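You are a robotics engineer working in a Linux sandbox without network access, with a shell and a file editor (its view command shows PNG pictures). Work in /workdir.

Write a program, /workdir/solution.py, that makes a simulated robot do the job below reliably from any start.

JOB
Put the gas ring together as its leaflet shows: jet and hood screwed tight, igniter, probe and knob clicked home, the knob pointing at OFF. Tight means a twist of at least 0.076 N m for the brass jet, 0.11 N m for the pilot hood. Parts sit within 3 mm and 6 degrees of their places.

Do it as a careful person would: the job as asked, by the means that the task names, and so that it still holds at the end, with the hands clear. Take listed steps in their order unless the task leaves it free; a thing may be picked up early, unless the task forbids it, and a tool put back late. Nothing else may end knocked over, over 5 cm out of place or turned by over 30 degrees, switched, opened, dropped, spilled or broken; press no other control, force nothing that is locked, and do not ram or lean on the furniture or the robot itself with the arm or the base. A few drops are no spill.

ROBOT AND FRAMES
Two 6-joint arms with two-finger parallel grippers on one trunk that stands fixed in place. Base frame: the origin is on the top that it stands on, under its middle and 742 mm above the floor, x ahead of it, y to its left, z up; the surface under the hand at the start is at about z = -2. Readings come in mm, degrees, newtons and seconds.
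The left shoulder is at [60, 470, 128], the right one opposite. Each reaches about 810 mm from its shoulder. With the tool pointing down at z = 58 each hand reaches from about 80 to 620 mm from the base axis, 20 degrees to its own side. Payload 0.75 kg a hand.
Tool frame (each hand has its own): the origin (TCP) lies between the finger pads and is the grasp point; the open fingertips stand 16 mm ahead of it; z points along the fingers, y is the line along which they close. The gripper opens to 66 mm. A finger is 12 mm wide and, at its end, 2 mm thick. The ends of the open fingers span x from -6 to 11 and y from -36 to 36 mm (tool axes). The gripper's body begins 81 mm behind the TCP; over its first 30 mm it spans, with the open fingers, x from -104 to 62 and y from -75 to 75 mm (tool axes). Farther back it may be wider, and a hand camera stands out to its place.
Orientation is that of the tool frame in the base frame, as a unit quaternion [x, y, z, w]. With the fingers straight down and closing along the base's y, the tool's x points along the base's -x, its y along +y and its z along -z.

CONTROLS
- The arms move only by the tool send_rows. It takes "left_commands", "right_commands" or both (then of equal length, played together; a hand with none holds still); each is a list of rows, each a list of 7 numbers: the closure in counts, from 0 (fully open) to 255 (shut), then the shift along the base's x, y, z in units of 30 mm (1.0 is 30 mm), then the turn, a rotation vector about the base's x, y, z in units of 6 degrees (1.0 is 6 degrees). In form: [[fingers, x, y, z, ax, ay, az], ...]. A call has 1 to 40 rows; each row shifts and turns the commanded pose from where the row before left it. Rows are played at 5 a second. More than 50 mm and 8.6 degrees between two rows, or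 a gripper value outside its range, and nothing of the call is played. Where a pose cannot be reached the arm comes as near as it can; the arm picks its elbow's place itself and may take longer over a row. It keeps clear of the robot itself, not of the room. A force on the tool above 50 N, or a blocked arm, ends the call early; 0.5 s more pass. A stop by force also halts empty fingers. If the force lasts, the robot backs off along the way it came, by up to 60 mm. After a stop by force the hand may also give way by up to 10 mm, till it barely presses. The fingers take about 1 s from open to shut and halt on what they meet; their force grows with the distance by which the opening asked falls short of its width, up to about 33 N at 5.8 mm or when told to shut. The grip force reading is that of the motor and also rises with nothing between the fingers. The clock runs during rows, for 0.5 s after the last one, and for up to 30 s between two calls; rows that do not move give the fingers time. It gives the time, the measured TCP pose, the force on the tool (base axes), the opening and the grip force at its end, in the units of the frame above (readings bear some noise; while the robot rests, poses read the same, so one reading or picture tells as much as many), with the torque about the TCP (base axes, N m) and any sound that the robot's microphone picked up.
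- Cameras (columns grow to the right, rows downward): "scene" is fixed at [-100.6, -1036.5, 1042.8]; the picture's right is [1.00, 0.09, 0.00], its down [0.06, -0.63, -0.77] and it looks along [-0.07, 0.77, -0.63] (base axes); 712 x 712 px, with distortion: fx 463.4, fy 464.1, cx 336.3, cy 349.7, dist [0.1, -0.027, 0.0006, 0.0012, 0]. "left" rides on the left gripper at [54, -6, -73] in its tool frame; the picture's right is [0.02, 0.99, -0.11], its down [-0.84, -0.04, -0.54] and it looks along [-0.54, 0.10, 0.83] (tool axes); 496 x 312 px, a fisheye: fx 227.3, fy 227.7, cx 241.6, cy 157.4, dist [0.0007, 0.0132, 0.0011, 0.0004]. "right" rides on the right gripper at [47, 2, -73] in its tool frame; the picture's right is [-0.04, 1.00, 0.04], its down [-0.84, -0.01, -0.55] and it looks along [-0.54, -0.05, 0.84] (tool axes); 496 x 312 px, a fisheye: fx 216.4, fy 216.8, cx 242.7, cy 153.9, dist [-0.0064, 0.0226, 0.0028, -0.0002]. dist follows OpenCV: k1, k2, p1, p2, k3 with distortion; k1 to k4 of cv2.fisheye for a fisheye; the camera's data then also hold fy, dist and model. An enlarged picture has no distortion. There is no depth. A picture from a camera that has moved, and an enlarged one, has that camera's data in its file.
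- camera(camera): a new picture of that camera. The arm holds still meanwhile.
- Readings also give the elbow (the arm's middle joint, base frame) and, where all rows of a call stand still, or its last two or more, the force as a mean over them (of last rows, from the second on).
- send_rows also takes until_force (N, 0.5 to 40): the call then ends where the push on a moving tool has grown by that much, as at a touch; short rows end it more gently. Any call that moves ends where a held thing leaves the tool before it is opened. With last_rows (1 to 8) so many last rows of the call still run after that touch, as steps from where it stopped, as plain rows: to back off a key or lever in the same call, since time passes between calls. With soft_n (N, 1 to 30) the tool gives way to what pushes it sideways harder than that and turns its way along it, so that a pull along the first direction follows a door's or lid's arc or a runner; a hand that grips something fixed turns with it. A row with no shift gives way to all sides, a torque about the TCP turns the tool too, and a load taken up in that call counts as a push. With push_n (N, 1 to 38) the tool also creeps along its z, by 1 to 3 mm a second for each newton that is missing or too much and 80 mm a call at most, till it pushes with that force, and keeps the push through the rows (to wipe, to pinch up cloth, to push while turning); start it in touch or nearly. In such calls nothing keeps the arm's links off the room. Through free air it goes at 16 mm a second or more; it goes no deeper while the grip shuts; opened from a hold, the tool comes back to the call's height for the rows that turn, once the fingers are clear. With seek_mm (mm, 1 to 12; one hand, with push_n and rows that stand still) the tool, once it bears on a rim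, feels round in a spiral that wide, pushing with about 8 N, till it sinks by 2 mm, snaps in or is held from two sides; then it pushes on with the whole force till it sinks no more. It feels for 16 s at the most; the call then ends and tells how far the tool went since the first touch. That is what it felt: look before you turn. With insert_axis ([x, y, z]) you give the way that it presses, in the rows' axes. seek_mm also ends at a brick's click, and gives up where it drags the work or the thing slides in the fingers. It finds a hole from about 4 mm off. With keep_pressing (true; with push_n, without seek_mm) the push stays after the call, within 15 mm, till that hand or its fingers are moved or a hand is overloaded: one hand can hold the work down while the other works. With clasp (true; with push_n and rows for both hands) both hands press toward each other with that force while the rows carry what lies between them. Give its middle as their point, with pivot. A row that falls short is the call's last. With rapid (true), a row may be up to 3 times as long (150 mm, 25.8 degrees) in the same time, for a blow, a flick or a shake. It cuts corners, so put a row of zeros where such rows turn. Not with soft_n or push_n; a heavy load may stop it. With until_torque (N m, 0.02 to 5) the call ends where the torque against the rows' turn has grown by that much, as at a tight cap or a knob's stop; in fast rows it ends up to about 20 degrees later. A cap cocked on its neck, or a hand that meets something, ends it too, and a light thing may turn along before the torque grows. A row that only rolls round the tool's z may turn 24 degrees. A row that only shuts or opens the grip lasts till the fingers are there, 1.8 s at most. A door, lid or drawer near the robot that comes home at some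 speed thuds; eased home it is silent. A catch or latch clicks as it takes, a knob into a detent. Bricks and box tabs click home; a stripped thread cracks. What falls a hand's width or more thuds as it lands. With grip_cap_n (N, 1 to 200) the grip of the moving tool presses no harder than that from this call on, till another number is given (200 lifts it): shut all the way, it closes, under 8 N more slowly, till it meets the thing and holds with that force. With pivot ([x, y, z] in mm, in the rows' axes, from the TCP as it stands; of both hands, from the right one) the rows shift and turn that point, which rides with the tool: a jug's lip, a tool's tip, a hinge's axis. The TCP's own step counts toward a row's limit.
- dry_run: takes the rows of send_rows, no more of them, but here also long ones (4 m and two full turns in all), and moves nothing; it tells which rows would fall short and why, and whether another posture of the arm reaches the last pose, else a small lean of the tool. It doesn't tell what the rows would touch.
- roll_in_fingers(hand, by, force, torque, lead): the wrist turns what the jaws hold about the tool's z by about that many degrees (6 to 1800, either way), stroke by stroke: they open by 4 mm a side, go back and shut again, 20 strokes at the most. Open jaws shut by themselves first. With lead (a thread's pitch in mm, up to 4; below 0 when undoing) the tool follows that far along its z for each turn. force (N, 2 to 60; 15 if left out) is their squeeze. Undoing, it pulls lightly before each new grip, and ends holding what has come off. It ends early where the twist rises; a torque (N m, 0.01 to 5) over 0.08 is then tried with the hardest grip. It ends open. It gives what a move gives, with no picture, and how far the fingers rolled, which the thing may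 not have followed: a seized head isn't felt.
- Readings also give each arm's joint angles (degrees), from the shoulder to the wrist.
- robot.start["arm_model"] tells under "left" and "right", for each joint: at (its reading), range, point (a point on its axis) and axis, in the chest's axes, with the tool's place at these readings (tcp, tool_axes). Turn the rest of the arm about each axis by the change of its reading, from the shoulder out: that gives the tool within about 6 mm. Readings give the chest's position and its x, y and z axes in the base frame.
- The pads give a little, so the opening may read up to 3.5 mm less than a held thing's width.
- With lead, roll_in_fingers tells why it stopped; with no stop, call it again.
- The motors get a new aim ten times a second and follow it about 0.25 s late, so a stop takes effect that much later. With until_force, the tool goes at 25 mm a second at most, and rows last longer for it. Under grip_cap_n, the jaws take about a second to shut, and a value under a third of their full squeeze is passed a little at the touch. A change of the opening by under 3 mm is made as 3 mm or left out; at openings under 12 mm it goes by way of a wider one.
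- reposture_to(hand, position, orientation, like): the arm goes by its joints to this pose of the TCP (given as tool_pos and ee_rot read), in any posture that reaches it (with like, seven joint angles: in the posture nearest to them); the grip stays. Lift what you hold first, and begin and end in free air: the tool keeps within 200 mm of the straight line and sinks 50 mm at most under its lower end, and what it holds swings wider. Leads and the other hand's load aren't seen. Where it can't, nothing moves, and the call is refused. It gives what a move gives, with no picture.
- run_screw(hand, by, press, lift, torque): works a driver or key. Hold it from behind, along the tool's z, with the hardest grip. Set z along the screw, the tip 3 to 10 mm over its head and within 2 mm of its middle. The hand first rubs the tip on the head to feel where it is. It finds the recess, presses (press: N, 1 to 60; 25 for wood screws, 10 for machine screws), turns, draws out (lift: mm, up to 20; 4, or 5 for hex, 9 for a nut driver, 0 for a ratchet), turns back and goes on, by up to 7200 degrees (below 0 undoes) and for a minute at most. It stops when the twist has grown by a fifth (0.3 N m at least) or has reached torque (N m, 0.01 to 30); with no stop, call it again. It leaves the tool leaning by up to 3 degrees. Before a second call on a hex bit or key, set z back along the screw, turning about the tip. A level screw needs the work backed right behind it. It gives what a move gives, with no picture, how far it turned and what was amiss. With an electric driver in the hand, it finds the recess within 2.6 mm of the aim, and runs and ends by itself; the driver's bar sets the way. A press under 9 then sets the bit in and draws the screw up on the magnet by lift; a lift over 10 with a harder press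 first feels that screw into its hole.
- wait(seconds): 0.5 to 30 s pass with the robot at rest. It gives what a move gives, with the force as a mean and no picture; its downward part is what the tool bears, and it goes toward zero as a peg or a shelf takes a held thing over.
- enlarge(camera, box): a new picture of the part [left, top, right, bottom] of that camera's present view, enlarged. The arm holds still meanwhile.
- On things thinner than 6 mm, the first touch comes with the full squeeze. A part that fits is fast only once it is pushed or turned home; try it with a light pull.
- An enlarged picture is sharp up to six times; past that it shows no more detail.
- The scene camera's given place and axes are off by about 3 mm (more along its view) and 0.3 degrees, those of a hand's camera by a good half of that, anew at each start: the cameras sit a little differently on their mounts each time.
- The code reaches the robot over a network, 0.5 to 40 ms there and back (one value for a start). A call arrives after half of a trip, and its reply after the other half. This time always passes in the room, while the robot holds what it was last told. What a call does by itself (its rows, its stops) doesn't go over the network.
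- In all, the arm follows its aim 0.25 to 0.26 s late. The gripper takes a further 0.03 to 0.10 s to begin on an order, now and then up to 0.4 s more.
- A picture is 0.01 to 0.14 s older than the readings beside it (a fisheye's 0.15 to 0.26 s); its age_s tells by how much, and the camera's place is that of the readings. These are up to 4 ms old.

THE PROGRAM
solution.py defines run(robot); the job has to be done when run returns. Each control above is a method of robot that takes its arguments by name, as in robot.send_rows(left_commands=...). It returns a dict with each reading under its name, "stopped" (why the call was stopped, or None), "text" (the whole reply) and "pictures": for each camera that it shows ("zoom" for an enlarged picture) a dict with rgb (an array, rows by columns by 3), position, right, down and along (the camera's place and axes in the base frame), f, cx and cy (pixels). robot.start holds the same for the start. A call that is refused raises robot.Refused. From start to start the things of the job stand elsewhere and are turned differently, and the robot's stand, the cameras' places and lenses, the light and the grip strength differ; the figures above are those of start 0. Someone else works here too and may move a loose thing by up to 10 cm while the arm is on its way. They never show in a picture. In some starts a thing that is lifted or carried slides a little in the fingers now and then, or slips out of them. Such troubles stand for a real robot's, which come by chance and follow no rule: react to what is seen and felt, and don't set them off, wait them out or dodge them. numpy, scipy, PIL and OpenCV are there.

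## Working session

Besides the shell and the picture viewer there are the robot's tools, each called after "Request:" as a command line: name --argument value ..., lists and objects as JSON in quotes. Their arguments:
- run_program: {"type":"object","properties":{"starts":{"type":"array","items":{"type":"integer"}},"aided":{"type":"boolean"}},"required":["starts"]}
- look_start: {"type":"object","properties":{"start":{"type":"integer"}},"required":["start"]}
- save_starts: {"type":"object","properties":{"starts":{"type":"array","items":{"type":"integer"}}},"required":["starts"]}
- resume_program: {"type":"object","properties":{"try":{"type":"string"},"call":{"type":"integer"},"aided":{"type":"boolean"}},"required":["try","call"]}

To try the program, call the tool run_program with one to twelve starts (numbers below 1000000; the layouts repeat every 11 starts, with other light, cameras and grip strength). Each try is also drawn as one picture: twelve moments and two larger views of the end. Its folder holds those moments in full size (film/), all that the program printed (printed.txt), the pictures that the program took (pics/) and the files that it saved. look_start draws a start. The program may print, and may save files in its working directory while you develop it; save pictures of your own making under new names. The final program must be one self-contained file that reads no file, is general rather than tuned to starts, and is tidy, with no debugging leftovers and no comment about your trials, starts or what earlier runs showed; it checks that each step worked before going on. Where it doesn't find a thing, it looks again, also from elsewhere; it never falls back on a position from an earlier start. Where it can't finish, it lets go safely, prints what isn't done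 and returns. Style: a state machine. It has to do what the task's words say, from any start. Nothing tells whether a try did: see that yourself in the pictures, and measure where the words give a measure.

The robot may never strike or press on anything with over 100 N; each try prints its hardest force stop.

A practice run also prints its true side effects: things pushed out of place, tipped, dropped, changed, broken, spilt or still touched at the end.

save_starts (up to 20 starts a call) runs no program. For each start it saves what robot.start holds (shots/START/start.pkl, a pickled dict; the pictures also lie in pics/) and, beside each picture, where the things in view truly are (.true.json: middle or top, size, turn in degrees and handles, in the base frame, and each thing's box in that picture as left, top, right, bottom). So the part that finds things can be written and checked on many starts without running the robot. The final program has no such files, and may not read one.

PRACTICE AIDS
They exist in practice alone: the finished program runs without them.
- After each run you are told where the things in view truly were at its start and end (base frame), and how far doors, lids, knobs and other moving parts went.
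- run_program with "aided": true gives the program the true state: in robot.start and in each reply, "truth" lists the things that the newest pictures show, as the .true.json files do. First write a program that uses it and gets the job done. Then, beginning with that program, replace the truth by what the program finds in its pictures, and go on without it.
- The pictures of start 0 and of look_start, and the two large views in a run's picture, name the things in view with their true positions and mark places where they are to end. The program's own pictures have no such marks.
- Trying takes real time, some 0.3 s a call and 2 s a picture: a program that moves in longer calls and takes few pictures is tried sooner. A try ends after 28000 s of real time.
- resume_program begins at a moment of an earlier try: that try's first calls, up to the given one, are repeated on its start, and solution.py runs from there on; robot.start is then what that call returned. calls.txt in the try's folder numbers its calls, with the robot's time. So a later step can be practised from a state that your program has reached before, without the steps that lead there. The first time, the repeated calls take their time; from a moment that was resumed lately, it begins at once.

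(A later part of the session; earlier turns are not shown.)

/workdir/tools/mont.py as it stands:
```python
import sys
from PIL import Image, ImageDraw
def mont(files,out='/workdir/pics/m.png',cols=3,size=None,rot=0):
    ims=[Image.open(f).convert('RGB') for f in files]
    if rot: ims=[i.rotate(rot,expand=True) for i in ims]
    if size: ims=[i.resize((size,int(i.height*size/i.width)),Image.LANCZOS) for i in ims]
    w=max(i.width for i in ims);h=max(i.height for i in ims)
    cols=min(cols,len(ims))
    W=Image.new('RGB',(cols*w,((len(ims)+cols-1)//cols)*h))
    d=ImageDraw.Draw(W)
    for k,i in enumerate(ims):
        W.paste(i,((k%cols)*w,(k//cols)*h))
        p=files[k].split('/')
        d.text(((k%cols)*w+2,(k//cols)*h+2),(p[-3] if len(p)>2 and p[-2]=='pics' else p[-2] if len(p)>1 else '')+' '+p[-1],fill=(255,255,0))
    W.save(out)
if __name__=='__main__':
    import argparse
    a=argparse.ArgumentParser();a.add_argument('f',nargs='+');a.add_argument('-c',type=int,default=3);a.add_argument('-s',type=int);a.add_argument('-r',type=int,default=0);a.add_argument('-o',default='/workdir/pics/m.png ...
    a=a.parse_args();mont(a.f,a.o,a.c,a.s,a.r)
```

Request:
run_program --starts '[0]' --aided true

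```text
start 0: the program ran to its end; ended at 170 s after 149 calls; force stops 0; side effects: none; picture: runs/004_start0/film.png
truly, at the start (base frame, mm): gas ring body middle [250.0, 175.0, 25.0], turned -174.0 degrees; air collar middle [467.0, 501.0, 17.0], turned -120.0 degrees; burner dish middle [293.0, 440.0, 10.0], turned 9.0 degrees; burner cross middle [438.0, 374.0, 20.0], turned -86.0 degrees; burner head middle [425.0, 232.0, 7.0], turned 129.0 degrees; burner head middle [564.0, 435.0, 7.0], turned 26.0 degrees; burner head middle [127.0, -34.0, 7.0], turned -96.0 degrees; burner head middle [445.0, 92.0, 7.0], turned -91.0 degrees; pan support middle [343.0, -123.0, 49.0], turned -74.0 degrees; pan support middle [388.0, -110.0, 49.0], turned -74.0 degrees; pan support middle [433.0, -97.0, 49.0], turned -74.0 degrees; pan support middle [477.0, -84.0, 49.0], turned -74.0 degrees; brass jet middle [214.0, -37.0, 6.0], turned 117.0 degrees; pilot hood middle [456.0, 181.0, 5.0], turned -119.0 degrees; spark igniter middle [401.0, -210.0, 33.0], turned -13.0 degrees; flame probe middle [464.0, -195.0, 33.0], turned -4.0 degrees
truly, at the end (base frame, mm): gas ring body middle [250.0, 175.0, 25.0], turned -174.0 degrees; air collar middle [467.0, 501.0, 17.0], turned -120.0 degrees; burner dish middle [293.0, 440.0, 10.0], turned 9.0 degrees; burner cross middle [438.0, 374.0, 20.0], turned -86.0 degrees; burner head middle [425.0, 232.0, 7.0], turned 129.0 degrees; burner head middle [564.0, 435.0, 7.0], turned 26.0 degrees; burner head middle [127.0, -34.0, 7.0], turned -96.0 degrees; burner head middle [445.0, 92.0, 7.0], turned -91.0 degrees; pan support middle [343.0, -123.0, 49.0], turned -74.0 degrees; pan support middle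 [388.0, -110.0, 49.0], turned -74.0 degrees; pan support middle [433.0, -97.0, 49.0], turned -74.0 degrees; pan support middle [477.0, -84.0, 49.0], turned -74.0 degrees; brass jet middle [214.0, -37.0, 6.0], turned 117.0 degrees; pilot hood middle [456.0, 181.0, 5.0], turned -119.0 degrees; spark igniter middle [401.0, -210.0, 33.0], turned -13.0 degrees; flame probe middle [464.0, -195.0, 33.0], turned -4.0 degrees
.] [-0.   1.1  6.9] [ 50.  15. 108. -29.  43.  69.] [-0.03 -1.03  0.23 -0.17  0.23 -0.26]
hood [457. 169.  83.] [-2.9  4.2  0.5] [29. 40. 61. 20. 92. 57.] [ 0.08 -1.35  2.06 -0.87 -0.97 -0.32]
cross [402. 390.  94.] [-0.4  3.7 -2.1] [ 12.   5. 111.   1.  66. -28.] [-1.    0.86 -0.66  0.83  1.27 -1.17]
cross [375. 363.  71.] [0.6 2.9 8.4] [ 24. -10. 135. -18.  32.  37.] [-0.85 -1.5  -0.35  1.74  0.91 -2.63]
cross [439. 362. 103.] [-2.8  3.2  3.5] [ 8. 22. 86. 15. 92. 36.] [-0.16 -0.89  0.67 -0.4   0.13 -0.18]
collar [431. 517.  86.] [-0.8  2.2 -2.9] [ -8.  10. 106.   1.  66. -48.] [-0.83  1.34 -1.09  0.94  1.72 -1.01]
collar [404. 490.  63.] [0.5 3.9 9.1] [ -6.  -7. 134.   7.  28. -11.] [-1.27 -1.32 -0.57  2.38  1.42 -3.05]
collar [468. 489.  95.] [-2.3  2.4  3.7] [-8. 28. 78.  9. 97. 21.] [-0.34 -0.82  0.56 -0.18  0.04 -0.46]
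dish [257. 456.  79.] [-1.4  2.5  6.7] [  2. -23. 142.   1.  63. -38.] [-1.74 -0.39 -1.22  1.13  2.58 -1.71]
dish [230. 429.  56.] [ 2.9  4.  11.2] [ 22. -47. 162. -14.  41.  31.] [-3.29 -2.72 -1.1   2.97  1.8  -5.5 ]
dish [294. 428.  88.] [-2.1  3.6  5.6] [ -1.  -2. 124.  12.  81.  25.] [-0.74 -1.27  0.1  -0.29  0.8  -0.33]
jet [207. -82.  75.] [-0.9 -4.9  8.8] [ 68.  15.  98.   1.  67. -22.] [-0.69 -1.12 -0.13  1.22  1.81 -1.16]
jet [164. -86.  49.] [-0.3 -2.7  8.8] [ 80.   4. 124. -22.  31.  47.] [-0.64 -1.96  0.66  2.4  -0.07 -2.69]
jet [168. -38.  75.] [ 0.3 -3.6 10.9] [76. 20. 91. -0. 69. 65.] [-0.09 -1.95  0.82 -0.14  0.22 -0.53]
support [ 380. -171.  149.] [-2.7 -0.7  8.7] [ 43.  16.  82.   1.  83. -48.] [-0.33 -0.2  -1.4   1.04  2.38 -0.49]
support [ 320. -178.  114.] [ 0.5 -2.3 10.6] [ 47.  -5. 120.   4.  40.  -6.] [-1.21 -1.1  -0.92  2.7   2.15 -3.09]
support [ 326. -113.  149.] [-1.3 -2.  10.6] [53. 17. 81.  0. 82. 43.] [-0.22 -1.26 -0.18  0.27  0.71 -0.36]
igniter [ 393. -271.  127.] [-3.5 -1.2  5.3] [ 30.   8.  98.   1.  76. -60.] [-0.43  0.37 -1.56  1.04  3.17 -0.29]
igniter [ 333. -278.   92.] [-3.3 -1.7 11.1] [ 29. -13. 133.  16.  38. -32.] [-0.88 -1.78 -0.64  1.52  2.81 -1.5 ]
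igniter [ 339. -213.  127.] [-0.9 -3.6 10.9] [ 42.   5. 101.   0.  73.  32.] [-0.57 -1.61 -0.06  0.47  0.94 -0.61]
probe [ 456. -256.  127.] [-2.6 -2.  10.4] [ 28.  20.  81.   1.  81. -62.] [-0.45 -0.09 -1.77  0.94  3.25 -0.62]
probe [ 396. -263.   92.] [-0.4 -0.4  7.2] [ 26.  -0. 120.  18.  40. -36.] [-0.89 -0.41 -1.22  1.62  2.7  -1.83]
probe [ 402. -198.  127.] [-1.9 -2.2  9.3] [38. 16. 86.  1. 77. 28.] [-0.31 -1.31  0.21  0.68  0.57 -0.56]
```

```bash
cd /workdir && head -30 runs/004_start0/printed.txt | cut -c1-700; python3 tools/mont.py $(ls runs/004_start0/pics/*_zoom.png | head -20) -c 5 -s 390; python3 tools/mont.py $(ls runs/004_start0/pics/*_zoom.png | tail -n +22 | head -16) -c 4 -o pics/m2.png;  python3 tools/mont.py $(ls runs/004_start0/pics/*_zoom.png | tail -n +38 ) -c 4 -o pics/m3.png
```

```text
body [260. 153. 237.] [1.9 2.3 2.4] [ 46.  15.  73.  22. 112.  52.] [-0.2  -0.38 -0.15 -0.54  0.14  0.25]
body [219. 157. 191.] [ 2.  -0.2 -1.4] [56.  5. 93. 12. 92. 56.] [-0.06  0.74 -0.64 -0.34  0.6   0.59]
body [190. 159. 157.] [-0.2  1.3  1.9] [ 68.  -3. 107.  -0.  76.  68.] [ 0.24 -0.18 -0.13 -0.44  0.59  0.39]
body [199. 217. 157.] [ 1.  -0.8 -0.7] [ 61. -11. 116.   0.  76.  16.] [-0.19  0.72 -0.62  0.19  0.56 -0.24]
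body [247. 164. 217.] [-0.9  1.1  1.7] [ 56.  19.  71.   6. 119.  12.] [-0.08 -0.4   0.28  0.29 -0.05  0.17]
body [178. 239. 133.] [-1.6  2.8  7.1] [ 67. -27. 134.  -6.  58.  25.] [-0.21 -1.69 -0.09  0.64  0.88 -0.76]
body [247. 252. 157.] [-3.5  3.3  4.1] [ 49. -13. 117.   1.  76. -42.] [-0.57 -0.81 -0.09  1.03  1.27 -1.04]
body [220. 197. 191.] [-1.   3.9  2.6] [ 70.   4.  96. -17. 100. -22.] [-0.52 -0.84  0.4   0.77  0.32 -0.88]
body [305. 243. 157.] [-0.7  0.7  8. ] [ 42.  -3. 106.   1.  78. -93.] [-0.37 -0.14 -1.44  0.65  2.09 -0.74]
body [317. 195. 168.] [-1.5  3.7  2.9] [  51.    1.  101.   -8.   75. -127.] [-0.33  0.58 -1.41  0.42  3.02 -0.25]
body [273. 214. 194.] [ 1.  -1.8 -1.8] [ 61.  -0.  99. -18.  88. -73.] [-0.59  1.5  -1.63  1.11  1.51 -1.29]
body [184. 173. 154.] [-0.7  0.1  6.4] [ 75.   5.  99. -12.  93.  29.] [ 0.05 -0.97 -0.14  0.08  0.19 -0.4 ]
body [247. 233. 167.] [ 0.8 -1.3  0.7] [ 40.  -3. 108.  19.  87.  -6.] [ 0.07  0.24 -0.41  0.14  0.22  0.63]
body [225. 111. 157.] [1.2 3.7 2.1] [ 65.   8.  93.  -1.  79. 111.] [ 0.04 -0.16 -0.17 -0.84  0.95  0.29]
body [283. 125. 168.] [ 0.7  0.7 -6.9] [ 55.   7.  94.   5.  73. 143.] [ 0.42  1.9  -1.4  -1.28  2.09  0.35]
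body [267. 150. 197.] [ 2.3 -0.4 -3.7] [45.  4. 95. 24. 82. 86.] [ 0.46  0.83 -0.67 -1.29  0.27  0.94]
dict_keys(['stopped', 'text', '1.68 times; it has an f, cx and cy of its own', 'truth', 'pictures']) [{'name': 'gas ring body', 'centre': [250.0, 175.0, 25.0], 'size': [261.0, 211.0, 54.0], 'yaw': -174.0, 'tilt': 0, 'foot_top_z': [-2.0, 52.0]}, {'name': 'air collar', 'centre': [467.0, 501.0, 17.0], 'size': [34.0, 34.0, 37.0], 'yaw': -120.0, 'tilt': 0, 'foot_top_z': [-2.0, 36.0]}, {'name': 'burner dish', 'centre': [293.0, 440.0, 10.0], 'size': [155.0, 155.0, 22.0], 'yaw': 9.0, 'tilt': 0, 'foot_top_z': [-2.0, 21.0]}, {'name': 'burner cross', 'centre': [438.0, 374.0, 20.0], 'size': [102.0, 102.0, 43.0], 'yaw': -86.0, 'tilt': 0, 'foot_top_z': [-2.0, 41.0]}, {'name': 'burner head', 'centre': [425
burner [289. 151.  92.] [-0.5  2.4  6.8] [ 55.  11. 102.  -1.  68. 145.] [ 0.28 -0.43 -0.65 -0.93  1.83  0.74]
burner [261. 157.  92.] [-0.1  2.6 -4.3] [ 57.   8. 107.  -1.  66.  88.] [ 0.16  0.72 -0.06 -0.85  0.55  0.93]
burner [253. 184.  92.] [ 0.2  0.6 -2.4] [ 56.   4. 113.   0.  64.  26.] [-0.08  0.65 -0.3   0.08  0.61 -0.12]
burner [271. 205.  92.] [ 1.2  0.2 -2.7] [ 51.   3. 114.   1.  64. -40.] [-0.69  1.16 -0.89  1.03  1.   -1.36]
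burner [299. 199.  92.] [-2.1  4.2  2.8] [  48.    6.  109.    1.   67. -102.] [-0.54  0.09 -0.6   0.65  2.22 -1.12]
spindle [141. 192.  92.] [1.8 1.  2.1] [ 73.  -6. 124.   1.  64. -18.] [-0.94  0.48 -0.97  0.82  1.75 -1.5 ]
spindle [123. 171.  92.] [-0.1  5.9  3. ] [ 78.  -5. 122.  -0.  63.  48.] [ 0.01 -1.33  0.9  -0.34  0.41 -0.03]
head [389. 248.  76.] [-4.6  4.3  0.9] [ 34.  12. 104.   0.  64.  -6.] [-0.32 -1.17  1.52  0.41 -0.49 -0.38]
head [362. 221.  53.] [-0.3  1.8  8. ] [ 49.   5. 122. -30.  39.  70.] [-0.12 -1.51  0.41 -0.    0.29 -0.29]
head [426. 220.  85.] [-2.7  1.7  2.4] [26. 29. 79. 20. 87. 52.] [ 0.19 -0.76  0.73 -0.49 -0.05  0.12]
hood [420. 197.  74.] [-0.9  3.6 -9.4] [36. 24. 88.  1. 70. -3.] [-0.68  1.37 -0.27  0.81  0.86 -0.54]
hood [393. 170.  51.] [-0.   1.1  6.9] [ 50.  15. 108. -29.  43.  69.] [-0.03 -1.03  0.23 -0.17  0.23 -0.26]
hood [457. 169.  83.] [-2.9  4.2  0.5] [29. 40. 61. 20. 92. 57.] [ 0.08 -1.35  2.06 -0.87 -0.97 -0.32]
```

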